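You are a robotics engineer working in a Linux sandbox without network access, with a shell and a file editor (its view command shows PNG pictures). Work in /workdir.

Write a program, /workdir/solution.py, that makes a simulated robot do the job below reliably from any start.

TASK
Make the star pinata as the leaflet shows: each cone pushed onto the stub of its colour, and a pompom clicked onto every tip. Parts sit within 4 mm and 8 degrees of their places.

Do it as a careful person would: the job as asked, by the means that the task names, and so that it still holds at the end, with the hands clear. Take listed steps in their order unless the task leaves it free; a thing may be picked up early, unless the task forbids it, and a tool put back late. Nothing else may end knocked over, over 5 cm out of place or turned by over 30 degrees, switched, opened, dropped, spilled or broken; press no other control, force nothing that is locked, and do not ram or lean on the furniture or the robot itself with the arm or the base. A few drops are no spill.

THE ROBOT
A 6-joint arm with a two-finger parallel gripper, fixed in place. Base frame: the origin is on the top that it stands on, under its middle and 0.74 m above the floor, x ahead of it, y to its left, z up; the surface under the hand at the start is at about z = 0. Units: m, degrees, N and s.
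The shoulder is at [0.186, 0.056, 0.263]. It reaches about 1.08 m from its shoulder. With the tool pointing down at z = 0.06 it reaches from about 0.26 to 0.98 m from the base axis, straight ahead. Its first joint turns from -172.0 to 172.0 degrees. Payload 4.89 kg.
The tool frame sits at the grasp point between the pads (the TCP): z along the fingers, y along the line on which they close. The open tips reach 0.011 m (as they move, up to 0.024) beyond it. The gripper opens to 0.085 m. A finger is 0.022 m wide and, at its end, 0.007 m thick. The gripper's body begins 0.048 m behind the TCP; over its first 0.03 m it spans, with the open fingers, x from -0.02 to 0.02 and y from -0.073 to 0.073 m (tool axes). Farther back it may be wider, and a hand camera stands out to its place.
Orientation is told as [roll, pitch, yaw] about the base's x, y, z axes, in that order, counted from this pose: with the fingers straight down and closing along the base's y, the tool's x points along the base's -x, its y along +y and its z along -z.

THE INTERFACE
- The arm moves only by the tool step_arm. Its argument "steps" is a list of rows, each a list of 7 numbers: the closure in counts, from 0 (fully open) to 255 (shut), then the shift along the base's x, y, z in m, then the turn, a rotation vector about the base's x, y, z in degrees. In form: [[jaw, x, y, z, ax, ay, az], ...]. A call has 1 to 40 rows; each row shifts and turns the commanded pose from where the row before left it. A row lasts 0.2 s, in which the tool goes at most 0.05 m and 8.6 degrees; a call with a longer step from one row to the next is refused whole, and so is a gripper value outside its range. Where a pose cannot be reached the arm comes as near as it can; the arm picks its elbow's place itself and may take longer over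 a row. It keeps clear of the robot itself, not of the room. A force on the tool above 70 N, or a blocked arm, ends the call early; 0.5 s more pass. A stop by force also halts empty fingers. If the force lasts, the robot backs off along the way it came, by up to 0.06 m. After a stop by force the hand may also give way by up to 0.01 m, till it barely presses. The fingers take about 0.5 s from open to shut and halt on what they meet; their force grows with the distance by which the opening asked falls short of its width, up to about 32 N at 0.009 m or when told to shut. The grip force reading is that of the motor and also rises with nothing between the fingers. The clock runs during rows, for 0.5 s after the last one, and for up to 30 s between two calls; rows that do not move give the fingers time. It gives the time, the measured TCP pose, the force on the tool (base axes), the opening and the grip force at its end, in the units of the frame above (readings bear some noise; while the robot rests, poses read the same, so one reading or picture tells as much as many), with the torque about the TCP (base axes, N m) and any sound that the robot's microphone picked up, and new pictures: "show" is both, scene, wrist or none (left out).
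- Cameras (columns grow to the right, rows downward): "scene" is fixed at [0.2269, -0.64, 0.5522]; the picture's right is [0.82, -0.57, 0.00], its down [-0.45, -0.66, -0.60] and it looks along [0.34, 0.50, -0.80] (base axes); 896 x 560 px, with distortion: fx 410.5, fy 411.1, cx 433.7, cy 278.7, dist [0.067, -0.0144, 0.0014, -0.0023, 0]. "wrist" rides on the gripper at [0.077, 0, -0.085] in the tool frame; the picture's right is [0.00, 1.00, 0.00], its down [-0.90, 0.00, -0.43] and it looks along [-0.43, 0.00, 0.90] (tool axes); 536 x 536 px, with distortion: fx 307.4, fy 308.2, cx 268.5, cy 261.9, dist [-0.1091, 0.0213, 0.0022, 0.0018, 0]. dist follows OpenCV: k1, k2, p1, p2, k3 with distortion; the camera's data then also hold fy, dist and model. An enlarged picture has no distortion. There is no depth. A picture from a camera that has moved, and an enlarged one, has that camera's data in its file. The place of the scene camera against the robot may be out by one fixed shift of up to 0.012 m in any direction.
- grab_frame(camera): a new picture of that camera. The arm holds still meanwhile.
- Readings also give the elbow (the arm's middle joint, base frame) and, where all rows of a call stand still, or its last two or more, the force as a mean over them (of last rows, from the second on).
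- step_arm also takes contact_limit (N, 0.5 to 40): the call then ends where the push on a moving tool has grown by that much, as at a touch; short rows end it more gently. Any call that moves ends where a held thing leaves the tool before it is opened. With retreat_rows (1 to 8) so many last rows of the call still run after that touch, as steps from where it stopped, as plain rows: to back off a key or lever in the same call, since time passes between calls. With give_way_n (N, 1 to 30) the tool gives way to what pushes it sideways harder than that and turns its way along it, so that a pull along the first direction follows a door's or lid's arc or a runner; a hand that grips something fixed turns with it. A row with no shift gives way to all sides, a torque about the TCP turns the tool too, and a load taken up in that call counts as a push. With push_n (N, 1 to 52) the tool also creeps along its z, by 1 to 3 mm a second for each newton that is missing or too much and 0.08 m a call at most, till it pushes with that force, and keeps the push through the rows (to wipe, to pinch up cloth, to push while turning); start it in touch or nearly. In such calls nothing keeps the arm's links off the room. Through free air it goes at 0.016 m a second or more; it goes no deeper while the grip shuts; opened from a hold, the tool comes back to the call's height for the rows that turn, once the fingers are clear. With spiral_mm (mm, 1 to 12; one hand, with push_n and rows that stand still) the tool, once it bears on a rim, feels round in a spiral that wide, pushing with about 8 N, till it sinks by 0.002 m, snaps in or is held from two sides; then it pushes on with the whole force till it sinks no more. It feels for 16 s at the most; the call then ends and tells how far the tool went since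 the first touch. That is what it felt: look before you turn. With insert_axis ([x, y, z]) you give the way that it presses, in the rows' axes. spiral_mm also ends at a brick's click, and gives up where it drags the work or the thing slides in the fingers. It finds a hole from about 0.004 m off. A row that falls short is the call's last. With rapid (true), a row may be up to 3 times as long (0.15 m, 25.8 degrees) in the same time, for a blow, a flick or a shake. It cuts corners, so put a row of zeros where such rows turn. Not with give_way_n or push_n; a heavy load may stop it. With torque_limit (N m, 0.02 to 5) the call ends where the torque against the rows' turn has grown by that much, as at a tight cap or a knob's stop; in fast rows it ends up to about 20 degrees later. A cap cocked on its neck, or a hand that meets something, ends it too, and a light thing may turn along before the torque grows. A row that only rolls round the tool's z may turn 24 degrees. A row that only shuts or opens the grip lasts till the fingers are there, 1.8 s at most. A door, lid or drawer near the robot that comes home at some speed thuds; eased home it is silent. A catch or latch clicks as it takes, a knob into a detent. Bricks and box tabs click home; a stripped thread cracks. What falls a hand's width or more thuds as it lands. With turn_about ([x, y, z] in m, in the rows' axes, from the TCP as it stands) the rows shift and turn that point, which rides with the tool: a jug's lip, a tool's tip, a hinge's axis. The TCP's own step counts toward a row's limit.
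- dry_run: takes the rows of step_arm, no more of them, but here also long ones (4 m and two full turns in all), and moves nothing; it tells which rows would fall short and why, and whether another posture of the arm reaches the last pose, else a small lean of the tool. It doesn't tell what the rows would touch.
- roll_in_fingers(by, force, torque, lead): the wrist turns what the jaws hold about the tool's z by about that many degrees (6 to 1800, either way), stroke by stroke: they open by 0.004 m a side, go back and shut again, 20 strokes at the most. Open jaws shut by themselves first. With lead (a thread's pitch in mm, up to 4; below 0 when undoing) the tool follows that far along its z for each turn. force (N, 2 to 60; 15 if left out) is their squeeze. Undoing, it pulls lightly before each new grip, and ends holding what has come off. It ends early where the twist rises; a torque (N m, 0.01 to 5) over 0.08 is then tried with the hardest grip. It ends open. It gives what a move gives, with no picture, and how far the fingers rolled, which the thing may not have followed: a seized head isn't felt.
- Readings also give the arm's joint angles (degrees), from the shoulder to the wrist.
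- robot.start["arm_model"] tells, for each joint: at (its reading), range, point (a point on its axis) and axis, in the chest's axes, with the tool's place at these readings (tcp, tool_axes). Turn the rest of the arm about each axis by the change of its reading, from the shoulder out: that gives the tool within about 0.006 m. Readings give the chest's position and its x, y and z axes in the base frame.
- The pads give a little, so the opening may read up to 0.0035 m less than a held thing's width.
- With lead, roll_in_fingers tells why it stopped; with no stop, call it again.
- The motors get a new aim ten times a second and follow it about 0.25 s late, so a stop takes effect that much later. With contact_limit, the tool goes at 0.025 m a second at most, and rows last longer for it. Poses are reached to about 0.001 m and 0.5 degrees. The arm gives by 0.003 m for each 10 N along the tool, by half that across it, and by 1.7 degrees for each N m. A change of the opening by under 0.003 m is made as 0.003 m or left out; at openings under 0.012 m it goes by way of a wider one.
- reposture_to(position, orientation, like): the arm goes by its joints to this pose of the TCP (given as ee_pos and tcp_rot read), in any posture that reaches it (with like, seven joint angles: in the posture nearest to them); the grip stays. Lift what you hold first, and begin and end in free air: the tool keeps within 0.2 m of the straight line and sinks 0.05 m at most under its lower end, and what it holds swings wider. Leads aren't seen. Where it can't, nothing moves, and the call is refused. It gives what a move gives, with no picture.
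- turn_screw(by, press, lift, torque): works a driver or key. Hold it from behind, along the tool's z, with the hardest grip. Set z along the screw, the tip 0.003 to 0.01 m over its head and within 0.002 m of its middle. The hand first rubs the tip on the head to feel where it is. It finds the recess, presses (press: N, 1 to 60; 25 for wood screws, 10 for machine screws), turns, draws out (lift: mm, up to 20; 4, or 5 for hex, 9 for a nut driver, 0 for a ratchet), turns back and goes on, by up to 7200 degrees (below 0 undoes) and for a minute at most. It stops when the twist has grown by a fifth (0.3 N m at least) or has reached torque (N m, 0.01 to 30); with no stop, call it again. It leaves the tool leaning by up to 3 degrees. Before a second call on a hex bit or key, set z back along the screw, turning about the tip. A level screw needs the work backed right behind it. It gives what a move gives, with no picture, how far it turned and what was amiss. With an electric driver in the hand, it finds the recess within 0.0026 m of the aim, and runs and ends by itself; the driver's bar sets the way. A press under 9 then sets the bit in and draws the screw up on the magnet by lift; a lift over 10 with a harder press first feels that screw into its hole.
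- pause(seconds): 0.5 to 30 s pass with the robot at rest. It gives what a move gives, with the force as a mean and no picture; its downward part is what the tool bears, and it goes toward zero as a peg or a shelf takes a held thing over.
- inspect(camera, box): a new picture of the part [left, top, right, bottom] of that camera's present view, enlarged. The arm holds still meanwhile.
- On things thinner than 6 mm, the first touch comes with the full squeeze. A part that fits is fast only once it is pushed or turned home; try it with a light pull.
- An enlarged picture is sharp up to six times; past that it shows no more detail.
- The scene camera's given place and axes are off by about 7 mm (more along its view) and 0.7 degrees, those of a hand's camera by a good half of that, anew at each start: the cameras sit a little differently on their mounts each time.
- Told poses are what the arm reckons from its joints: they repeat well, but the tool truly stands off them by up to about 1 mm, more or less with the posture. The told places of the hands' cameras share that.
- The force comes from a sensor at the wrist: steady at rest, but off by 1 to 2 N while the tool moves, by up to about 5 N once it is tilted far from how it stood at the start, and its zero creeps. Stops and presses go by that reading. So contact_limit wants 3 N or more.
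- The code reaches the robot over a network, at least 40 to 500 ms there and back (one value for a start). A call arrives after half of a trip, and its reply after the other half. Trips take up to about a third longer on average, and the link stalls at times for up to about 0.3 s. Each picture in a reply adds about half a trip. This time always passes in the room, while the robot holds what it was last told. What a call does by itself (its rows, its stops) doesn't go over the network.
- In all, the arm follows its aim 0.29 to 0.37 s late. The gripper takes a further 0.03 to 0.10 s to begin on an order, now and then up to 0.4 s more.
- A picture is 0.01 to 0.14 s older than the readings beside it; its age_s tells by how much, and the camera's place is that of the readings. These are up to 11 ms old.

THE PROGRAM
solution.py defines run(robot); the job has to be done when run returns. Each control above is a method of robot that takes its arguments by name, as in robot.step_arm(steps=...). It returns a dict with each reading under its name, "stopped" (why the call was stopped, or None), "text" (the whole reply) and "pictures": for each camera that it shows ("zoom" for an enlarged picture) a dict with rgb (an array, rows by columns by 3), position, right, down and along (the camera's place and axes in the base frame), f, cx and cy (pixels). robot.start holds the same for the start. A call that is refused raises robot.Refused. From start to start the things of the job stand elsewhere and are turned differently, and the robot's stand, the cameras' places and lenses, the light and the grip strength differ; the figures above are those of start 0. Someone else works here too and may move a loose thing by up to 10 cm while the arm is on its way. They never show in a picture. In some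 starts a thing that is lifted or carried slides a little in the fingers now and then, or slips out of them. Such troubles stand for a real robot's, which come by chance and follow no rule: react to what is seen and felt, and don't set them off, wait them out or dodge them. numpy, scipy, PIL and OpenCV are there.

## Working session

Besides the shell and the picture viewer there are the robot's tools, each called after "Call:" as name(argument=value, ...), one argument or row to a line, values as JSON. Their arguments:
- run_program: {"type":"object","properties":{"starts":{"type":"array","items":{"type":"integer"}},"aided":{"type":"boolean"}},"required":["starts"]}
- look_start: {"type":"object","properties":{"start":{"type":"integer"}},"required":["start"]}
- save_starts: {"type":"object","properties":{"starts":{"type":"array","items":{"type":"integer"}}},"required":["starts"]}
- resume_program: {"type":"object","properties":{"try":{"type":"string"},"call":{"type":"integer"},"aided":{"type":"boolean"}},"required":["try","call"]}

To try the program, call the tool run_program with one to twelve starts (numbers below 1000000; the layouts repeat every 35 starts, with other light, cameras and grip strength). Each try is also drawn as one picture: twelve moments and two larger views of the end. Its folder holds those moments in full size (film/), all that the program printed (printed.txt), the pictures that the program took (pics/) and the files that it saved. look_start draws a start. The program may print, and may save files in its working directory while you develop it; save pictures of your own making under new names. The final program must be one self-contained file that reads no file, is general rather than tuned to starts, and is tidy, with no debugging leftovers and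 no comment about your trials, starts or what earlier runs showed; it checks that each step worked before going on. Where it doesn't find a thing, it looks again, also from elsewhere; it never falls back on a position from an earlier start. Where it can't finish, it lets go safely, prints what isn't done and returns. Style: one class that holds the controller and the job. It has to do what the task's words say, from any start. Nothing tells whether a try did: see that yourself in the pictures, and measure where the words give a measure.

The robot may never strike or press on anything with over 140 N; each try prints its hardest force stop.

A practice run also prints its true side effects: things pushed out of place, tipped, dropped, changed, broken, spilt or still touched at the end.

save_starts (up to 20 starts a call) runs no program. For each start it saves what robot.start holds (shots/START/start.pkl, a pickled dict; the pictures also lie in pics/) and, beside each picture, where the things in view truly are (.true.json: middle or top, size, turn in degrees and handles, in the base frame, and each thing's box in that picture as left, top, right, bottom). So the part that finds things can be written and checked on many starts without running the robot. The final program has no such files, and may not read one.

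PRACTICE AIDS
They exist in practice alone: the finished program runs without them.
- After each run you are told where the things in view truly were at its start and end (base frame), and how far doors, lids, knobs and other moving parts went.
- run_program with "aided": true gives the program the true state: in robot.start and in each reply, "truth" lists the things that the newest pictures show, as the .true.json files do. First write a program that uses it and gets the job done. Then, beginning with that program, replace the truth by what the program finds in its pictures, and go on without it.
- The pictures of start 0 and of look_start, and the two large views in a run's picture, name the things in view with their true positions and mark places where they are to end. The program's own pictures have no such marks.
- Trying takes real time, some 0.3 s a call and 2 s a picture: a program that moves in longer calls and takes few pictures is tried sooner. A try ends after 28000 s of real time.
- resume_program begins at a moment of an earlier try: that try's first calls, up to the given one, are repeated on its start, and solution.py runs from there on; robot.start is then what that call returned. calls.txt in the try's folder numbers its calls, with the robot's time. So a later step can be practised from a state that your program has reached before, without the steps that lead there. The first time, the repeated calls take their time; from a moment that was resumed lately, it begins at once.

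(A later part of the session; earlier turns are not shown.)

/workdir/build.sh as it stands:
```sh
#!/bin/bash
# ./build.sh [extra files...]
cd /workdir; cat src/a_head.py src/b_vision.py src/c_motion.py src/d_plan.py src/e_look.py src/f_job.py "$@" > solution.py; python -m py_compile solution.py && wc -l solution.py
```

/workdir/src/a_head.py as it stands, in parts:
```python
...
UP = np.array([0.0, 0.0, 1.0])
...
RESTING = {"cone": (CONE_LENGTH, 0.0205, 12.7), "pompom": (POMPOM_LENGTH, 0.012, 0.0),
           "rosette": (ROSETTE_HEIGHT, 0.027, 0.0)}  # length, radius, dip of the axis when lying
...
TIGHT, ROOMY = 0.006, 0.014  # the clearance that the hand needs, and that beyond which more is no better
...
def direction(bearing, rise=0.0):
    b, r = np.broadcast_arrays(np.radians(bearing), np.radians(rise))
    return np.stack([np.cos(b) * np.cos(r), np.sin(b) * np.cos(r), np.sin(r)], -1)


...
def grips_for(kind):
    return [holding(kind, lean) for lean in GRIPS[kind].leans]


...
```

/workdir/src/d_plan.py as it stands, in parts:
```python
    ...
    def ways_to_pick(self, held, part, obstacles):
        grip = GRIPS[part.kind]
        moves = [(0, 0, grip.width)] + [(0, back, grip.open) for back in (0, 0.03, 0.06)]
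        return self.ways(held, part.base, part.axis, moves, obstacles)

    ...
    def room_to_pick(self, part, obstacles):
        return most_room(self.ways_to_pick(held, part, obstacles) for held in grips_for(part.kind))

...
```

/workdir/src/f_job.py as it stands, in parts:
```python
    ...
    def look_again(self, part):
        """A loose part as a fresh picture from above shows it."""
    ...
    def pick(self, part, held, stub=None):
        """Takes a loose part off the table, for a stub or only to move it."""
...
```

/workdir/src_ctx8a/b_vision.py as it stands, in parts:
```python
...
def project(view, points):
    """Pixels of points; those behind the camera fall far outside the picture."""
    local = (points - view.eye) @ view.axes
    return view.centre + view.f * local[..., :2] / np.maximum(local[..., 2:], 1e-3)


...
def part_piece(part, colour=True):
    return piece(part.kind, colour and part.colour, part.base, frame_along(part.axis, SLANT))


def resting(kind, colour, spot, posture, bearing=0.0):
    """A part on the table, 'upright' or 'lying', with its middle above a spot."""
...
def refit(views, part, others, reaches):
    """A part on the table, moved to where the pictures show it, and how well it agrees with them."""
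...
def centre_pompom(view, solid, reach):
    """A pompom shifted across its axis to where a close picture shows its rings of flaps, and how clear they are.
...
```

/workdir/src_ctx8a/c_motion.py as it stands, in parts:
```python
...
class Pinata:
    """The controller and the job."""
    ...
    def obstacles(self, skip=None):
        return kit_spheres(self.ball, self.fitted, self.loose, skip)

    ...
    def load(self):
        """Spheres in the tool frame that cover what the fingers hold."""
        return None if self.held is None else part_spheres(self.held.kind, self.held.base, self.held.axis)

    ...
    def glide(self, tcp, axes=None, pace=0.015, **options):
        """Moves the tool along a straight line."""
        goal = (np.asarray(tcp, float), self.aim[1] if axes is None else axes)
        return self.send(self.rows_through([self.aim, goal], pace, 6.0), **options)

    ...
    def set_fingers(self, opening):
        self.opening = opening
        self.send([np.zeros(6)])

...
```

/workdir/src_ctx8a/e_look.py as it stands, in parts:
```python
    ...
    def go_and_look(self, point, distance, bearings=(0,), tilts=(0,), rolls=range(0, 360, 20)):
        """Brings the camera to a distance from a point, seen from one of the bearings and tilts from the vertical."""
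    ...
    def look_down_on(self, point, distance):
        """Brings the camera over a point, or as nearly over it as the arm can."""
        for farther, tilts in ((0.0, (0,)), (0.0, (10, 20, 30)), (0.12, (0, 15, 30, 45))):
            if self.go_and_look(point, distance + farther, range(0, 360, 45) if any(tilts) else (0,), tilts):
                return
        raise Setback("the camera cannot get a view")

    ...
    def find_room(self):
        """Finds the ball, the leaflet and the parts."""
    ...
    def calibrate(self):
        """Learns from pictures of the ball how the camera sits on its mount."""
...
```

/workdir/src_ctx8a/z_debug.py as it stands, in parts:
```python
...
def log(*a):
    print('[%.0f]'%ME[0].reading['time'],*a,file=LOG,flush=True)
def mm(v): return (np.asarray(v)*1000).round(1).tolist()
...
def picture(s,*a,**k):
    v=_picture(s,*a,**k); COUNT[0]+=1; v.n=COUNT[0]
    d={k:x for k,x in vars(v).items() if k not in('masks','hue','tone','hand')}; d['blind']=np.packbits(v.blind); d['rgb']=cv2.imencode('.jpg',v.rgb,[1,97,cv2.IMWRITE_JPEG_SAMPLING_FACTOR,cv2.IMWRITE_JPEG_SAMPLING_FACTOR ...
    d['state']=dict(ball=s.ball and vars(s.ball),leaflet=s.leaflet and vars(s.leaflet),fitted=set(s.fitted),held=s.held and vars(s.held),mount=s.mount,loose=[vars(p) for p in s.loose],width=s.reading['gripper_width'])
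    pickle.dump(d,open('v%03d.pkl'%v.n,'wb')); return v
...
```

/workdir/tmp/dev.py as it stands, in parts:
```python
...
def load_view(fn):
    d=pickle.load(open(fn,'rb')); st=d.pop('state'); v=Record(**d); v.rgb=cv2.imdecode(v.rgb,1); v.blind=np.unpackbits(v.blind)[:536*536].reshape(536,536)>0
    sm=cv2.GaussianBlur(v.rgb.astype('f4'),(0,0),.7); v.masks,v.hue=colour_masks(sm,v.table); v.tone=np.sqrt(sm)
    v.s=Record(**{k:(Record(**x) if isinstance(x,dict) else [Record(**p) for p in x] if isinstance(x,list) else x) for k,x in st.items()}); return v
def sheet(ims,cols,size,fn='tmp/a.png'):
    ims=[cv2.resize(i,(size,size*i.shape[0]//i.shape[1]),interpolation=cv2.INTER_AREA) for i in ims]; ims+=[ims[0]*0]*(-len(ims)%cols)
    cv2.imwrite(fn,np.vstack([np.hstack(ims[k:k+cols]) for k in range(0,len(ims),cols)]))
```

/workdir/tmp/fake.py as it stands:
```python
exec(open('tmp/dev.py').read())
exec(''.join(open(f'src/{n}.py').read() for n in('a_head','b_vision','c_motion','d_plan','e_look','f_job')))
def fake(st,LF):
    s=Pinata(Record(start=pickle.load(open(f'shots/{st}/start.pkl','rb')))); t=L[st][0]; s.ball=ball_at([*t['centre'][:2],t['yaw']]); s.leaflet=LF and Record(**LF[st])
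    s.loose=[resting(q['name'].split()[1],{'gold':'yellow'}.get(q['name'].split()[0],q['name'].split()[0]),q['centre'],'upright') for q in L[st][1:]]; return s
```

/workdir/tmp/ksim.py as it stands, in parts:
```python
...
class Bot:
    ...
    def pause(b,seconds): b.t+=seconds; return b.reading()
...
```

View /workdir/tmp/a.png

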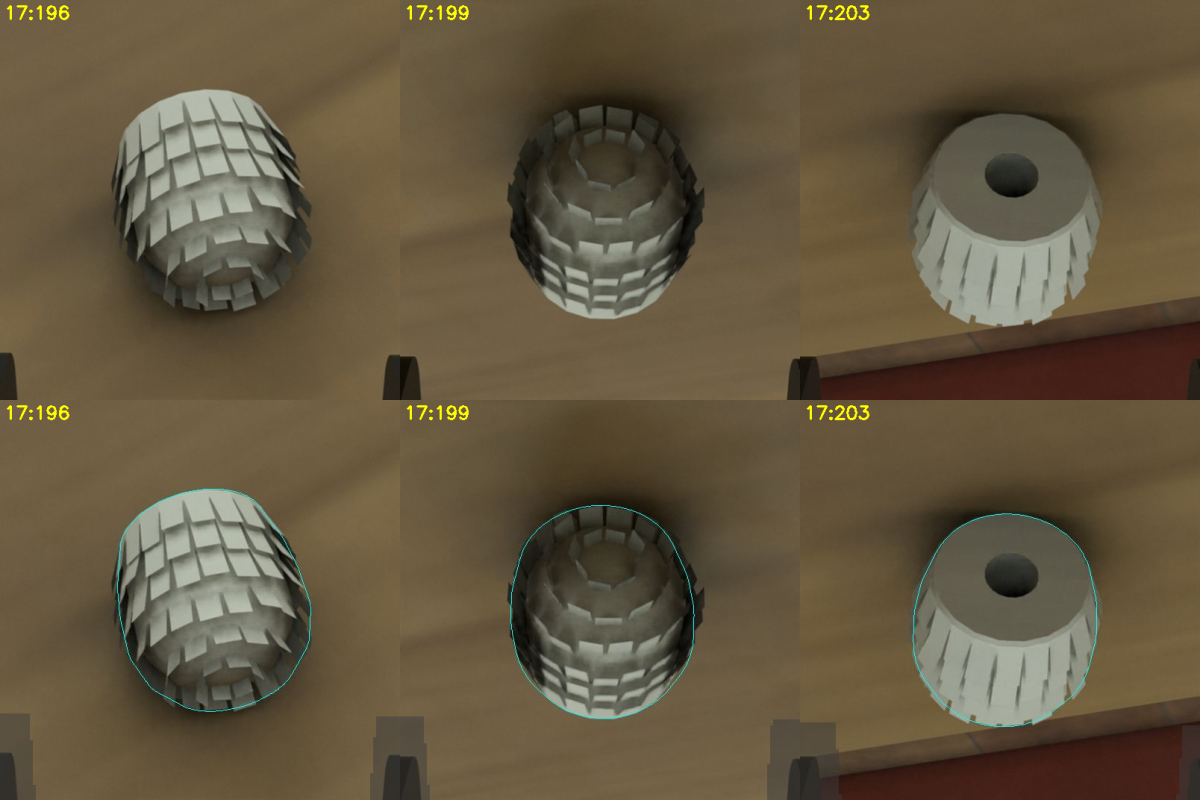

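```bash
cd /workdir && python - <<'E'
import pickle,glob
for run in sorted(glob.glob('runs/046_*')):
    seen=[]
    for f in sorted(glob.glob(run+'/v*.pkl')):
        d=pickle.load(open(f,'rb'))
        for x in d['truth'] or []:
            if x['centre'][2]<0.06 and (x.get('tilt',0)>5) and 'leaf' not in x['name']:
                k=(x['name'],tuple(round(c,2) for c in x['centre'][:2]),x['centre'][2],x['yaw'],x.get('tilt'))
                if not any(k[0]==s[0] and k[1]==s[1] and abs(k[4]-s[4])<5 for s in seen): seen.append(k); print(run[5:],f[-7:-4],k)
E
grep -n "refit\|SETBACK\|pick \|set_down" runs/046_start46/log.txt | tail -42 | cut -c1-120 | head -12
```

```text
046_start16 039 ('green cone', (0.59, -0.23), 0.014, 6.0, 103)
046_start16 051 ('green cone', (0.6, -0.21), 0.014, -11.0, 103)
046_start17 035 ('purple cone', (0.67, -0.02), 0.014, -62.0, 103)
046_start17 043 ('purple cone', (0.66, -0.06), 0.014, -85.0, 103)
046_start17 048 ('red cone', (0.58, 0.14), 0.014, 170.0, 103)
046_start17 056 ('red cone', (0.53, 0.32), 0.014, -175.0, 103)
046_start17 151 ('white pompom', (0.83, 0.06), 0.012, -158.0, 90)
046_start46 042 ('red cone', (0.44, -0.47), 0.014, 137.0, 102)
046_start46 054 ('red cone', (0.44, -0.46), 0.014, 137.0, 102)
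046_start46 062 ('red cone', (0.27, -0.24), 0.014, -34.0, 102)
046_start46 149 ('white pompom', (0.14, -0.65), 0.012, -34.0, 90)
046_start46 175 ('white pompom', (0.14, -0.64), 0.012, -28.0, 88)
046_start46 210 ('white pompom', (0.19, -0.74), 0.012, -15.0, 88)
046_start5 160 ('white pompom', (0.4, -0.04), 0.012, -21.0, 90)
046_start5 266 ('white pompom', (0.42, -0.07), 0.012, 131.0, 90)
046_start5 280 ('white pompom', (0.35, -0.07), 0.012, -30.0, 90)
046_start9 038 ('red cone', (0.36, -0.27), 0.014, -156.0, 103)
046_start9 046 ('red cone', (0.36, -0.28), 0.014, -108.0, 103)
046_start9 050 ('red cone', (0.38, -0.42), 0.014, -105.0, 103)
046_start9 126 ('white pompom', (0.37, -0.36), 0.012, 66.0, 90)
046_start9 226 ('white pompom', (0.37, -0.35), 0.012, 59.0, 88)
046_start9 255 ('white pompom', (0.37, -0.39), 0.012, 27.0, 88)
046_start9 265 ('white pompom', (0.36, -0.39), 0.012, 85.0, 88)
046_start9 279 ('white pompom', (0.35, -0.39), 0.012, 136.0, 88)
176:[1219] SETBACK the pompom has not clicked ['advance:1966', 'advance:1877', 'g:1973', 'click:1730']
183:[1247] pick ('pompom', 'white', 'upright', [463.1, -324.6], 52, ('green',))
184:[1251]   refit 146 [-0.9, -0.6] share 0.95 upright 0
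185:[1261] pick -> (0.0236, 19.9)
189:[1276] SETBACK the pompom has slipped from the fingers ['travel:1070', 'send:1941', 'send:929', 'note:922']
194:[1319] pick ('pompom', 'white', 'upright', [140.1, -646.9], 18, ())
195:[1323]   refit 160 [2.9, -5.5] share 0.78 lying 56
196:[1330] SETBACK the fingers have missed the pompom ['free:1799', 'relocate:1783', 'g:1973', 'pick:1532']
199:[1345] pick ('pompom', 'white', 'upright', [145.2, -649.2], 18, ())
200:[1348]   refit 164 [-2.6, -2.5] share 0.76 lying 57
201:[1356] SETBACK the fingers have missed the pompom ['free:1799', 'relocate:1783', 'g:1973', 'pick:1532']
206:[1374] pick ('pompom', 'white', 'upright', [141.5, -648.9], 18, ())
```

```bash
cd /workdir && cp -r src src_ctx9a && cat > tmp/exp_drop.py <<'E'

def make(s):
    for _ in range(4):
        try:
            if not s.leaflet: s.find_room()
            s.calibrate(); break
        except Setback: s.setbacks+=1
    s.setbacks=0; rng=np.random.default_rng(int(time.time()))
    def shots(c,tag):
        for d,t in((0.36,0),(0.2,0),(0.3,28)):
            if s.go_and_look(c,d,[rng.uniform(0,360)+k*60 for k in range(3)] if t else (0,),(t,)):
                v=s.picture(c,0.03); log('SHOT',tag,v.n,d,t,mm(c))
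    poms=[p for p in s.loose if p.kind=='pompom']
    for k,p in enumerate(poms):
        try:
            if s.room_to_pick(p,s.obstacles(p))<TIGHT: continue
            if k<2: shots(p.base+0.013*UP,'before')
            p=s.look_again(p)
            hs=[h for h in grips_for('pompom')[:5] if s.ways_to_pick(h,p,s.obstacles(p)).gaps.max()>TIGHT]
            if not hs: continue
            s.pick(p,hs[rng.integers(min(3,len(hs)))])
            s.glide(s.aim[0]+rng.uniform(0.03,0.2)*UP,Rotation.from_rotvec(rng.normal(0,12,3)*(1,1,0),degrees=True).as_matrix()@s.aim[1]); s.held=None; s.set_fingers(0.04)
            s.robot.pause(seconds=2.0); s.look_down_on(p.base,0.5); s.picture()
            known=np.array([q.base for q in s.loose if q.kind=='pompom']+[(9,9,9)])
            new=[t for t in s.robot.truth if 'pompom' in t['name'] and np.linalg.norm(known[:,:2]-t['centre'][:2],axis=1).min()>0.008]
            log('DROPPED',mm(p.spot),new)
            for t in new[:1]:
                if t['centre'][2]>0:
                    c=np.array(t['centre']); q=resting('pompom','white',c,'upright'); q.score,q.range,q.time=0,1,0; s.loose.append(q); shots(c,'after')
        except Setback: s.setbacks=0
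Pinata.make=make
Pinata.take_stock_=Pinata.take_stock
E
./build.sh src/z_debug.py tmp/exp_drop.py
```

```text
2071 solution.py
```

Call:
run_program(
  starts=[8,12,14,15,18,19,20,21],
  aided=true,
)

```text
start 8: the program ran to its end; ended at 238 s after 155 calls; force stops 0; side effects: none; picture: runs/047_start8/film.png
truly, at the start (base frame, m): pinata ball middle [0.548, -0.27, 0.092], turned -4.0 degrees; red cone middle [1.046, -0.188, 0.05], turned 152.0 degrees; yellow cone middle [0.287, -0.247, 0.05], turned -69.0 degrees; blue cone middle [0.769, -0.051, 0.05], turned -81.0 degrees; orange cone middle [0.382, -0.201, 0.05], turned -106.0 degrees; green cone middle [0.94, -0.386, 0.05], turned -58.0 degrees; purple cone middle [0.513, -0.133, 0.05], turned -127.0 degrees; pink cone middle [0.784, -0.316, 0.05], turned -5.0 degrees; gold rosette middle [0.42, -0.405, 0.005], turned 19.0 degrees; white pompom middle [0.252, -0.428, 0.013], turned -91.0 degrees; white pompom middle [0.274, -0.338, 0.013], turned -97.0 degrees; white pompom middle [0.291, -0.177, 0.013], turned -100.0 degrees; white pompom middle [0.678, -0.168, 0.013], turned 168.0 degrees; white pompom middle [0.829, -0.224, 0.013], turned -82.0 degrees; white pompom middle [0.685, -0.359, 0.013], turned -112.0 degrees; white pompom middle [0.954, 0.001, 0.013], turned 95.0 degrees
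truly, at the end (base frame, m): pinata ball middle [0.548, -0.27, 0.092], turned -4.0 degrees; red cone middle [1.046, -0.188, 0.05], turned 152.0 degrees; yellow cone middle [0.287, -0.247, 0.05], turned -69.0 degrees; blue cone middle [0.769, -0.051, 0.05], turned -81.0 degrees; orange cone middle [0.382, -0.201, 0.05], turned -106.0 degrees; green cone middle [0.94, -0.386, 0.05], turned -58.0 degrees; purple cone middle [0.513, -0.133, 0.05], turned -127.0 degrees; pink cone middle [0.784, -0.316, 0.05], turned -5.0 degrees; gold rosette middle [0.42, -0.405, 0.005], turned 19.0 degrees; white pompom middle [0.252, -0.428, 0.013], turned -91.0 degrees; white pompom middle [0.274, -0.338, 0.013], turned -97.0 degrees; white pompom middle [0.37, -0.16, 0.012], turned -90.0 degrees; white pompom middle [0.678, -0.168, 0.013], turned 168.0 degrees; white pompom middle [0.829, -0.224, 0.013], turned -82.0 degrees; white pompom middle [0.685, -0.36, 0.013], turned -113.0 degrees; white pompom middle [0.975, 0.075, 0.012], turned -180.0 degrees
fitted 0 clicked 0 setbacks 0 pics 42 cpu 13

start 12: the program ran to its end; ended at 261 s after 168 calls; force stops 0; side effects: none; picture: runs/047_start12/film.png
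truly, at the start (base frame, m): pinata ball middle [0.559, -0.486, 0.092], turned 105.0 degrees; red cone middle [0.881, -0.514, 0.05], turned 137.0 degrees; yellow cone middle [0.429, -0.289, 0.05], turned -112.0 degrees; blue cone middle [0.969, -0.396, 0.05], turned 149.0 degrees; orange cone middle [0.366, -0.479, 0.05], turned 178.0 degrees; green cone middle [0.695, -0.34, 0.05], turned 35.0 degrees; purple cone middle [0.136, -0.296, 0.05], turned 29.0 degrees; pink cone middle [0.776, -0.423, 0.05], turned -77.0 degrees; gold rosette middle [0.341, -0.177, 0.005], turned 92.0 degrees; white pompom middle [0.262, -0.451, 0.013], turned -60.0 degrees; white pompom middle [0.358, -0.299, 0.013], turned 26.0 degrees; white pompom middle [0.087, -0.407, 0.013], turned 170.0 degrees; white pompom middle [0.412, -0.354, 0.013], turned 70.0 degrees; white pompom middle [0.602, -0.217, 0.013], turned -2.0 degrees; white pompom middle [0.702, -0.258, 0.013], turned 38.0 degrees; white pompom middle [0.655, -0.206, 0.013], turned 78.0 degrees
truly, at the end (base frame, m): pinata ball middle [0.559, -0.486, 0.092], turned 105.0 degrees; red cone middle [0.881, -0.514, 0.05], turned 137.0 degrees; yellow cone middle [0.429, -0.289, 0.05], turned -112.0 degrees; blue cone middle [0.969, -0.396, 0.05], turned 149.0 degrees; orange cone middle [0.366, -0.479, 0.05], turned 178.0 degrees; green cone middle [0.695, -0.34, 0.05], turned 35.0 degrees; pink cone middle [0.776, -0.423, 0.05], turned -77.0 degrees; gold rosette middle [0.341, -0.177, 0.005], turned 92.0 degrees; white pompom middle [0.262, -0.451, 0.013], turned -60.0 degrees; white pompom middle [0.353, -0.316, 0.013], turned 17.0 degrees; white pompom middle [0.412, -0.354, 0.013], turned 70.0 degrees; white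 pompom middle [0.602, -0.217, 0.013], turned -2.0 degrees; white pompom middle [0.702, -0.255, 0.013], turned 37.0 degrees; white pompom middle [0.655, -0.206, 0.013], turned 78.0 degrees
fitted 0 clicked 0 setbacks 0 pics 46 cpu 14

start 14: the program ran to its end; ended at 240 s after 161 calls; force stops 0; side effects: none; picture: runs/047_start14/film.png
truly, at the start (base frame, m): pinata ball middle [0.361, -0.578, 0.092], turned 157.0 degrees; red cone middle [0.226, -0.396, 0.05], turned 105.0 degrees; yellow cone middle [0.39, -0.93, 0.05], turned -5.0 degrees; blue cone middle [0.41, -0.318, 0.05], turned -133.0 degrees; orange cone middle [0.35, -0.732, 0.05], turned -108.0 degrees; green cone middle [0.494, -0.27, 0.05], turned -20.0 degrees; purple cone middle [0.443, -0.808, 0.05], turned -128.0 degrees; pink cone middle [0.198, -0.482, 0.05], turned -75.0 degrees; gold rosette middle [0.539, -0.74, 0.005], turned -43.0 degrees; white pompom middle [0.28, -0.723, 0.013], turned -61.0 degrees; white pompom middle [0.229, -0.88, 0.013], turned 30.0 degrees; white pompom middle [0.362, -0.844, 0.013], turned -156.0 degrees; white pompom middle [0.287, -0.266, 0.013], turned 12.0 degrees; white pompom middle [0.446, -0.446, 0.013], turned 15.0 degrees; white pompom middle [0.236, -0.192, 0.013], turned 32.0 degrees; white pompom middle [0.341, -0.383, 0.013], turned -129.0 degrees
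truly, at the end (base frame, m): pinata ball middle [0.357, -0.572, 0.092], turned 164.0 degrees; red cone middle [0.226, -0.396, 0.05], turned 105.0 degrees; yellow cone middle [0.39, -0.93, 0.05], turned -5.0 degrees; blue cone middle [0.41, -0.318, 0.05], turned -133.0 degrees; orange cone middle [0.35, -0.732, 0.05], turned -108.0 degrees; green cone middle [0.494, -0.27, 0.05], turned -20.0 degrees; purple cone middle [0.443, -0.808, 0.05], turned -128.0 degrees; pink cone middle [0.198, -0.482, 0.05], turned -75.0 degrees; gold rosette middle [0.539, -0.74, 0.005], turned -43.0 degrees; white pompom middle [0.28, -0.723, 0.013], turned -61.0 degrees; white pompom middle [0.229, -0.88, 0.013], turned 30.0 degrees; white pompom middle [0.362, -0.845, 0.013], turned -151.0 degrees; white pompom middle [0.287, -0.266, 0.013], turned 12.0 degrees; white pompom middle [0.474, -0.375, 0.012], turned -16.0 degrees; white pompom middle [0.313, -0.172, 0.012], turned 82.0 degrees; white pompom middle [0.341, -0.383, 0.013], turned -129.0 degrees
fitted 0 clicked 0 setbacks 0 pics 44 cpu 14

start 15: the program ran to its end; ended at 301 s after 197 calls; force stops 0; side effects: none; picture: runs/047_start15/film.png
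truly, at the start (base frame, m): pinata ball middle [0.373, -0.41, 0.092], turned 114.0 degrees; red cone middle [0.182, -0.247, 0.05], turned 165.0 degrees; yellow cone middle [0.227, -0.732, 0.05], turned 15.0 degrees; blue cone middle [0.492, 0.041, 0.05], turned -58.0 degrees; orange cone middle [0.538, -0.802, 0.05], turned 39.0 degrees; green cone middle [0.222, -0.507, 0.05], turned 131.0 degrees; purple cone middle [0.348, -0.708, 0.05], turned -135.0 degrees; pink cone middle [0.548, -0.44, 0.05], turned -176.0 degrees; gold rosette middle [0.488, -0.887, 0.005], turned 125.0 degrees; white pompom middle [0.467, -0.805, 0.013], turned -168.0 degrees; white pompom middle [0.346, -0.545, 0.013], turned -25.0 degrees; white pompom middle [0.494, -0.59, 0.013], turned -90.0 degrees; white pompom middle [0.416, -0.153, 0.013], turned 46.0 degrees; white pompom middle [0.168, -0.11, 0.013], turned -165.0 degrees; white pompom middle [0.407, -0.084, 0.013], turned 135.0 degrees; white pompom middle [0.476, -0.166, 0.013], turned 173.0 degrees
truly, at the end (base frame, m): pinata ball middle [0.367, -0.338, 0.092], turned 111.0 degrees; red cone middle [0.182, -0.247, 0.05], turned 165.0 degrees; yellow cone middle [0.227, -0.732, 0.05], turned 15.0 degrees; blue cone middle [0.492, 0.041, 0.05], turned -58.0 degrees; orange cone middle [0.538, -0.802, 0.05], turned 39.0 degrees; green cone middle [0.222, -0.507, 0.05], turned 131.0 degrees; purple cone middle [0.348, -0.708, 0.05], turned -135.0 degrees; pink cone middle [0.548, -0.44, 0.05], turned -176.0 degrees; gold rosette middle [0.488, -0.887, 0.005], turned 125.0 degrees; white pompom middle [0.379, -0.768, 0.012], turned 39.0 degrees; white pompom middle [0.346, -0.545, 0.013], turned -25.0 degrees; white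 pompom middle [0.494, -0.59, 0.013], turned -90.0 degrees; white pompom middle [0.416, -0.153, 0.013], turned 46.0 degrees; white pompom middle [0.166, -0.103, 0.013], turned -162.0 degrees; white pompom middle [0.398, -0.095, 0.013], turned 142.0 degrees; white pompom middle [0.476, -0.166, 0.013], turned 173.0 degrees
fitted 0 clicked 0 setbacks 1 pics 55 cpu 17

start 18: the program ran to its end; ended at 231 s after 168 calls; force stops 0; side effects: none; picture: runs/047_start18/film.png
truly, at the start (base frame, m): pinata ball middle [0.665, -0.063, 0.092], turned 132.0 degrees; red cone middle [0.431, 0.319, 0.05], turned -42.0 degrees; yellow cone middle [0.964, -0.322, 0.05], turned -142.0 degrees; blue cone middle [0.506, 0.065, 0.05], turned 150.0 degrees; orange cone middle [0.99, -0.498, 0.05], turned 95.0 degrees; green cone middle [0.74, 0.036, 0.05], turned 42.0 degrees; purple cone middle [0.748, -0.448, 0.05], turned -34.0 degrees; pink cone middle [0.457, -0.024, 0.05], turned 107.0 degrees; gold rosette middle [0.57, -0.311, 0.005], turned -54.0 degrees; white pompom middle [0.738, -0.38, 0.013], turned -145.0 degrees; white pompom middle [0.766, -0.297, 0.013], turned 60.0 degrees; white pompom middle [0.868, -0.163, 0.013], turned 2.0 degrees; white pompom middle [0.433, -0.146, 0.013], turned 152.0 degrees; white pompom middle [0.353, 0.177, 0.013], turned -176.0 degrees; white pompom middle [0.495, 0.145, 0.013], turned 105.0 degrees; white pompom middle [0.38, -0.117, 0.013], turned -169.0 degrees
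truly, at the end (base frame, m): pinata ball middle [0.665, -0.063, 0.092], turned 132.0 degrees; red cone middle [0.431, 0.319, 0.05], turned -42.0 degrees; yellow cone middle [0.964, -0.322, 0.05], turned -142.0 degrees; blue cone middle [0.506, 0.065, 0.05], turned 150.0 degrees; orange cone middle [0.99, -0.498, 0.05], turned 95.0 degrees; green cone middle [0.74, 0.036, 0.05], turned 42.0 degrees; purple cone middle [0.748, -0.448, 0.05], turned -34.0 degrees; pink cone middle [0.457, -0.024, 0.05], turned 107.0 degrees; gold rosette middle [0.57, -0.311, 0.005], turned -54.0 degrees; white pompom middle [0.738, -0.38, 0.013], turned -145.0 degrees; white pompom middle [0.766, -0.297, 0.013], turned 60.0 degrees; white pompom middle [0.877, -0.152, 0.013], turned 3.0 degrees; white pompom middle [0.433, -0.146, 0.013], turned 156.0 degrees; white pompom middle [0.353, 0.177, 0.013], turned -176.0 degrees; white pompom middle [0.488, 0.155, 0.013], turned 102.0 degrees; white pompom middle [0.38, -0.117, 0.013], turned -169.0 degrees
fitted 0 clicked 0 setbacks 0 pics 45 cpu 14

start 19: the program ran to its end; ended at 219 s after 164 calls; force stops 0; side effects: none; picture: runs/047_start19/film.png
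truly, at the start (base frame, m): pinata ball middle [0.565, -0.366, 0.092], turned -54.0 degrees; red cone middle [0.733, -0.314, 0.05], turned 71.0 degrees; yellow cone middle [0.128, -0.438, 0.05], turned 55.0 degrees; blue cone middle [0.995, -0.366, 0.05], turned -103.0 degrees; orange cone middle [0.357, -0.451, 0.05], turned 7.0 degrees; green cone middle [0.64, -0.532, 0.05], turned 1.0 degrees; purple cone middle [0.217, -0.281, 0.05], turned -139.0 degrees; pink cone middle [0.857, -0.497, 0.05], turned 84.0 degrees; gold rosette middle [0.387, -0.2, 0.005], turned 34.0 degrees; white pompom middle [0.328, -0.308, 0.013], turned -14.0 degrees; white pompom middle [0.474, -0.538, 0.013], turned 106.0 degrees; white pompom middle [0.536, -0.506, 0.013], turned -127.0 degrees; white pompom middle [0.836, -0.178, 0.013], turned -134.0 degrees; white pompom middle [0.766, -0.562, 0.013], turned -116.0 degrees; white pompom middle [0.724, -0.218, 0.013], turned -59.0 degrees; white pompom middle [0.757, -0.413, 0.013], turned -92.0 degrees
truly, at the end (base frame, m): pinata ball middle [0.565, -0.366, 0.092], turned -54.0 degrees; red cone middle [0.733, -0.314, 0.05], turned 71.0 degrees; yellow cone middle [0.128, -0.438, 0.05], turned 55.0 degrees; blue cone middle [0.995, -0.366, 0.05], turned -103.0 degrees; orange cone middle [0.357, -0.451, 0.05], turned 7.0 degrees; green cone middle [0.64, -0.532, 0.05], turned 1.0 degrees; purple cone middle [0.217, -0.281, 0.05], turned -139.0 degrees; pink cone middle [0.857, -0.497, 0.05], turned 84.0 degrees; white pompom middle [0.328, -0.308, 0.013], turned -14.0 degrees; white pompom middle [0.514, -0.496, 0.013], turned 160.0 degrees; white pompom middle [0.537, -0.506, 0.013], turned -128.0 degrees; white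 pompom middle [0.864, -0.185, 0.012], turned -139.0 degrees; white pompom middle [0.821, -0.505, 0.012], turned -60.0 degrees; white pompom middle [0.724, -0.218, 0.013], turned -59.0 degrees; white pompom middle [0.757, -0.413, 0.013], turned -92.0 degrees
fitted 0 clicked 0 setbacks 0 pics 45 cpu 13

start 20: the program ran to its end; ended at 338 s after 230 calls; force stops 0; side effects: none; picture: runs/047_start20/film.png
truly, at the start (base frame, m): pinata ball middle [0.628, -0.261, 0.092], turned 128.0 degrees; red cone middle [0.587, -0.478, 0.05], turned -82.0 degrees; yellow cone middle [0.254, -0.266, 0.05], turned 107.0 degrees; blue cone middle [0.934, -0.35, 0.05], turned 164.0 degrees; orange cone middle [0.354, -0.339, 0.05], turned 117.0 degrees; green cone middle [0.82, -0.284, 0.05], turned -70.0 degrees; purple cone middle [0.469, -0.407, 0.05], turned 151.0 degrees; pink cone middle [0.86, -0.391, 0.05], turned 96.0 degrees; gold rosette middle [0.341, -0.252, 0.005], turned -2.0 degrees; white pompom middle [0.458, -0.285, 0.013], turned 171.0 degrees; white pompom middle [0.454, -0.206, 0.013], turned 100.0 degrees; white pompom middle [0.104, -0.36, 0.013], turned -39.0 degrees; white pompom middle [0.665, -0.428, 0.013], turned -113.0 degrees; white pompom middle [0.914, -0.158, 0.013], turned -133.0 degrees; white pompom middle [0.951, -0.27, 0.013], turned 28.0 degrees; white pompom middle [0.724, -0.434, 0.013], turned 49.0 degrees
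truly, at the end (base frame, m): pinata ball middle [0.628, -0.261, 0.092], turned 128.0 degrees; red cone middle [0.587, -0.478, 0.05], turned -82.0 degrees; yellow cone middle [0.254, -0.266, 0.05], turned 107.0 degrees; blue cone middle [0.934, -0.35, 0.05], turned 164.0 degrees; orange cone middle [0.354, -0.339, 0.05], turned 117.0 degrees; green cone middle [0.82, -0.284, 0.05], turned -70.0 degrees; purple cone middle [0.469, -0.407, 0.05], turned 151.0 degrees; pink cone middle [0.86, -0.391, 0.05], turned 96.0 degrees; gold rosette middle [0.341, -0.252, 0.005], turned -2.0 degrees; white pompom middle [0.43, -0.258, 0.013], turned -175.0 degrees; white pompom middle [0.144, -0.431, 0.012], turned 20.0 degrees; white pompom middle [0.708, -0.492, 0.012], turned 113.0 degrees; white pompom middle [1.005, -0.156, 0.012], turned -87.0 degrees; white pompom middle [1.004, -0.335, 0.012], turned 55.0 degrees; white pompom middle [0.725, -0.434, 0.013], turned 50.0 degrees; leaflet middle [0.639, -0.008, 0.133], turned 0.0 degrees
fitted 0 clicked 0 setbacks 0 pics 59 cpu 18

start 21: the program ran to its end; ended at 269 s after 191 calls; force stops 0; side effects: none; picture: runs/047_start21/film.png
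truly, at the start (base frame, m): pinata ball middle [0.441, -0.381, 0.092], turned -21.0 degrees; red cone middle [0.778, -0.323, 0.05], turned -110.0 degrees; yellow cone middle [0.33, -0.077, 0.05], turned 149.0 degrees; blue cone middle [0.668, -0.397, 0.05], turned 4.0 degrees; orange cone middle [0.352, -0.204, 0.05], turned -135.0 degrees; green cone middle [0.536, -0.126, 0.05], turned -64.0 degrees; purple cone middle [0.54, -0.228, 0.05], turned -107.0 degrees; pink cone middle [0.668, -0.251, 0.05], turned -105.0 degrees; gold rosette middle [0.428, -0.08, 0.005], turned -102.0 degrees; white pompom middle [0.192, -0.27, 0.013], turned -114.0 degrees; white pompom middle [0.416, -0.239, 0.013], turned -171.0 degrees; white pompom middle [0.658, -0.335, 0.013], turned 168.0 degrees; white pompom middle [0.883, -0.174, 0.013], turned -119.0 degrees; white pompom middle [0.805, -0.42, 0.013], turned 57.0 degrees; white pompom middle [0.641, -0.188, 0.013], turned 79.0 degrees; white pompom middle [0.945, -0.074, 0.013], turned -18.0 degrees
truly, at the end (base frame, m): pinata ball middle [0.441, -0.381, 0.092], turned -21.0 degrees; red cone middle [0.778, -0.323, 0.05], turned -110.0 degrees; yellow cone middle [0.33, -0.077, 0.05], turned 149.0 degrees; blue cone middle [0.668, -0.397, 0.05], turned 4.0 degrees; orange cone middle [0.352, -0.204, 0.05], turned -135.0 degrees; green cone middle [0.536, -0.126, 0.05], turned -64.0 degrees; purple cone middle [0.54, -0.228, 0.05], turned -107.0 degrees; pink cone middle [0.668, -0.251, 0.05], turned -105.0 degrees; gold rosette middle [0.428, -0.08, 0.005], turned -102.0 degrees; white pompom middle [0.195, -0.192, 0.012], turned -167.0 degrees; white pompom middle [0.658, -0.335, 0.013], turned 168.0 degrees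; white pompom middle [0.883, -0.174, 0.013], turned -119.0 degrees; white pompom middle [0.876, -0.385, 0.012], turned 107.0 degrees; white pompom middle [0.726, -0.21, 0.012], turned 74.0 degrees; white pompom middle [0.945, -0.074, 0.013], turned -18.0 degrees; leaflet middle [0.615, 0.089, 0.133], turned 2.0 degrees
fitted 0 clicked 0 setbacks 0 pics 52 cpu 15
```

```bash
cd /workdir && cat > tmp/t_lying.py <<'E'
exec(open('tmp/fake.py').read())
import re,ast
SH=[]
for run in sorted(glob.glob('runs/047_*')):
    for l in open(run+'/log.txt'):
        m=re.match(r'\[\d+\] SHOT (\w+) (\d+) ([\d.]+) (\d+) (.*)',l)
        if m:
            v=load_view(f'{run}/v{int(m[2]):03d}.pkl'); c=np.array(ast.literal_eval(m[5]))/1e3
            ts=[t for t in v.truth if 'pompom' in t['name'] and np.linalg.norm(np.array(t['centre'])[:2]-c[:2])<0.02]
            if ts: v.t=ts[0]; v.d=float(m[3]); v.tilt=int(m[4]); v.tag=run[14:]+':'+m[2]; v.when=m[1]; SH.append(v)
E
python - <<'E'
exec(open('tmp/t_lying.py').read())
from collections import Counter
print(Counter((v.when,v.t.get('tilt',0)) for v in SH if v.d==0.36))
ims=[]
for v in SH:
    if v.d==0.36 and v.when=='after':
        im=v.rgb[:,:,::-1].copy(); c=np.clip(np.rint(project(v,np.array(v.t['centre']))).astype(int),130,536-130); im=im[c[1]-130:c[1]+130,c[0]-130:c[0]+130].copy()
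        cv2.putText(im,v.tag+' %d'%v.t.get('tilt',0),(5,25),0,.8,(0,255,255),2); ims.append(im)
sheet(ims,7,200)
E
```

```text
Counter({('before', 0): 15, ('after', 0): 15, ('after', 88): 6, ('after', 90): 4, ('after', 162): 1, ('after', 161): 1})
```

View /workdir/tmp/a.png

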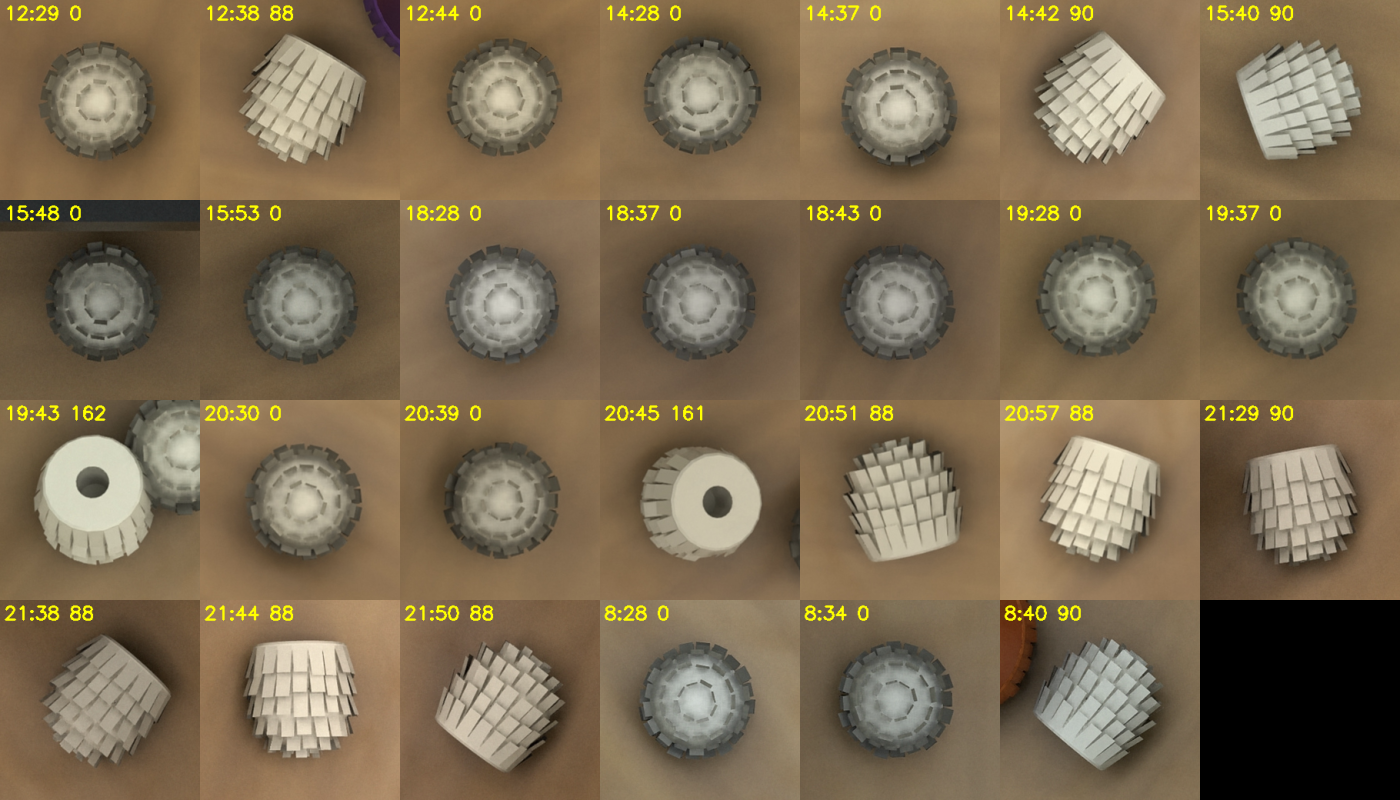

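```bash
cd /workdir && export OMP_NUM_THREADS=1 && cat > tmp/t_l2.py <<'E'
exec(open('tmp/t_lying.py').read())
def resting(kind, colour, spot, posture, bearing=0.0):
    length, radius, dip = RESTING[kind]
    if posture=='inverted': axis,height=direction(bearing,-72),0.0255
    else: axis, height = (UP, 0.0) if posture == "upright" else (direction(bearing, -dip), radius * np.cos(np.radians(dip)))
    base = np.array([spot[0], spot[1], height]) - 0.35 * length * axis * (1, 1, 0)
    return Record(kind=kind, colour=colour, base=base, axis=axis, spot=np.array(spot[:2]), posture=posture,bearing=bearing)
rng=np.random.default_rng(0)
for v in SH:
    if v.when=='before' or v.d==0.2: continue
    c=np.array(v.t['centre'])+np.append(rng.normal(0,.002,2),0); reaches=(0.008,0.004,0.002,0.0015)
    poses=[('upright',0)]+[('lying',b) for b in range(0,360,45)]+[('inverted',b) for b in range(0,360,90)]
    fits=[refit([v],resting('pompom','white',c,*p),[],reaches) for p in poses]
    tb=v.t['yaw']+90
    rows=[(f.posture[:3],round((f.bearing-tb+180)%360-180),round(s,2),round(centre_pompom(v,part_piece(f),0.002)[1],2)) for f,s in fits]
    rows.sort(key=lambda r:-r[2]-r[3]); out=[]
    for r in rows:
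        if not any(o[0]==r[0] and abs(o[1]-r[1])<25 for o in out): out.append(r)
    print(v.tag,v.tilt,v.t.get('tilt',0),' | '.join('%s %d %.2f %.2f'%o for o in out[:3]))
E
python tmp/t_l2.py
```

```text
12:29 0 0 inv -44 0.84 0.65 | inv 143 0.84 0.53 | inv 59 0.70 0.57
12:31 28 0 upr -127 0.95 0.45 | inv -23 0.75 0.55 | inv -99 0.76 0.50
12:38 0 88 inv 177 0.64 0.48 | inv 137 0.58 0.43 | lyi -94 0.61 0.34
12:40 28 88 inv -112 0.81 0.35 | lyi -1 0.91 0.09 | lyi 178 0.83 0.14
12:44 0 0 inv 150 0.82 0.62 | inv 94 0.79 0.61 | inv -39 0.83 0.55
12:46 28 0 inv -26 0.82 0.56 | upr -107 0.93 0.43 | inv -99 0.78 0.57
14:28 0 0 inv 78 0.78 0.68 | inv 159 0.74 0.68 | inv -42 0.79 0.56
14:30 28 0 inv -126 0.70 0.61 | inv 171 0.74 0.54 | upr -29 0.82 0.45
14:37 0 0 inv -39 0.84 0.66 | inv 135 0.87 0.60 | inv -102 0.76 0.63
14:42 0 90 inv -3 0.62 0.40 | lyi 87 0.58 0.35 | inv 134 0.61 0.32
14:44 28 90 inv 19 0.89 0.41 | lyi 2 0.86 0.28 | inv 55 0.73 0.39
15:40 0 90 inv -19 0.60 0.43 | lyi -180 0.84 0.16 | lyi 94 0.75 0.23
15:42 28 90 inv -21 0.87 0.31 | inv -47 0.84 0.32 | lyi -180 0.91 0.16
15:48 0 0 inv 89 0.78 0.64 | inv 158 0.76 0.64 | inv -35 0.82 0.53
15:49 28 0 upr 72 0.94 0.41 | inv -111 0.71 0.51 | inv -171 0.64 0.50
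15:53 0 0 inv -49 0.88 0.61 | inv 117 0.85 0.63 | inv 35 0.78 0.61
15:55 28 0 upr 128 0.96 0.41 | inv 99 0.71 0.48 | inv -40 0.72 0.47
18:28 0 0 inv 87 0.66 0.65 | inv 174 0.72 0.59 | inv 8 0.70 0.59
18:30 28 0 inv 110 0.87 0.54 | upr -93 0.93 0.44 | inv -123 0.73 0.57
18:37 0 0 inv 154 0.83 0.61 | inv -32 0.81 0.60 | inv -85 0.80 0.56
18:39 28 0 upr 168 0.95 0.44 | inv 101 0.79 0.51 | inv 137 0.73 0.47
18:43 0 0 inv 119 0.85 0.61 | inv -52 0.80 0.62 | inv -150 0.78 0.58
18:45 28 0 upr 114 0.95 0.42 | inv 8 0.81 0.50 | inv -164 0.69 0.48
19:28 0 0 inv -56 0.89 0.52 | inv 106 0.81 0.59 | inv 4 0.75 0.59
19:30 28 0 inv 4 0.81 0.55 | inv -69 0.72 0.61 | upr -76 0.89 0.41
19:37 0 0 inv -38 0.82 0.60 | inv 151 0.77 0.63 | inv -88 0.81 0.56
19:39 28 0 upr 164 0.93 0.41 | inv 142 0.74 0.55 | inv 61 0.72 0.55
19:43 0 162 inv 160 0.76 0.44 | inv -12 0.81 0.26 | lyi -123 0.56 0.27
19:45 28 162 inv -15 0.78 0.41 | inv -78 0.72 0.35 | inv 70 0.67 0.38
20:30 0 0 inv 113 0.77 0.63 | inv -77 0.80 0.58 | inv 177 0.68 0.69
20:32 28 0 inv -127 0.79 0.58 | inv 152 0.80 0.56 | upr 99 0.89 0.43
20:39 0 0 inv 86 0.80 0.64 | inv -26 0.81 0.61 | inv 142 0.79 0.62
20:41 28 0 inv 74 0.72 0.59 | inv 48 0.79 0.51 | inv 125 0.73 0.55
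20:45 0 161 inv 33 0.88 0.43 | inv -116 0.96 0.26 | lyi 163 0.65 0.33
20:47 28 161 inv -123 0.94 0.39 | lyi 89 0.90 0.33 | lyi -88 0.92 0.15
20:51 0 88 inv 178 0.71 0.37 | inv -154 0.63 0.33 | lyi 3 0.77 0.15
20:53 28 88 inv 45 0.71 0.45 | lyi 0 0.85 0.19 | lyi 177 0.74 0.19
20:57 0 88 inv -13 0.61 0.44 | lyi -98 0.71 0.29 | inv 30 0.58 0.39
20:59 28 88 inv 113 0.73 0.38 | inv 75 0.73 0.36 | inv 50 0.68 0.39
21:29 0 90 inv 11 0.64 0.40 | lyi -180 0.79 0.23 | inv -19 0.63 0.37
21:31 28 90 inv -127 0.42 0.62 | inv 113 0.50 0.36 | lyi 180 0.59 0.18
21:38 0 88 inv 167 0.65 0.50 | lyi -4 0.74 0.14 | lyi 81 0.59 0.25
21:40 28 88 inv -5 0.88 0.39 | lyi -3 0.89 0.26 | lyi 174 0.78 0.34
21:44 0 88 lyi -89 0.62 0.41 | inv -152 0.63 0.39 | inv 178 0.62 0.39
21:46 28 88 inv 81 0.63 0.50 | inv -47 0.44 0.49 | inv 41 0.52 0.37
21:50 0 88 inv -175 0.64 0.43 | lyi -85 0.62 0.42 | inv -44 0.57 0.41
21:52 28 88 inv -63 0.47 0.56 | inv 45 0.56 0.36 | inv 102 0.55 0.17
8:28 0 0 inv 164 0.81 0.69 | inv 103 0.73 0.64 | inv -75 0.79 0.58
8:30 28 0 upr 1 0.80 0.46 | inv -125 0.70 0.54 | inv 175 0.69 0.53
8:34 0 0 inv -176 0.74 0.65 | inv 110 0.74 0.64 | inv 10 0.72 0.62
8:36 28 0 inv -69 0.71 0.53 | inv -122 0.64 0.57 | upr 7 0.70 0.43
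8:40 0 90 lyi 94 0.70 0.39 | inv 1 0.67 0.40 | lyi 180 0.80 0.18
8:42 28 90 inv 35 0.86 0.43 | lyi 1 0.76 0.22 | lyi -179 0.85 0.11
```

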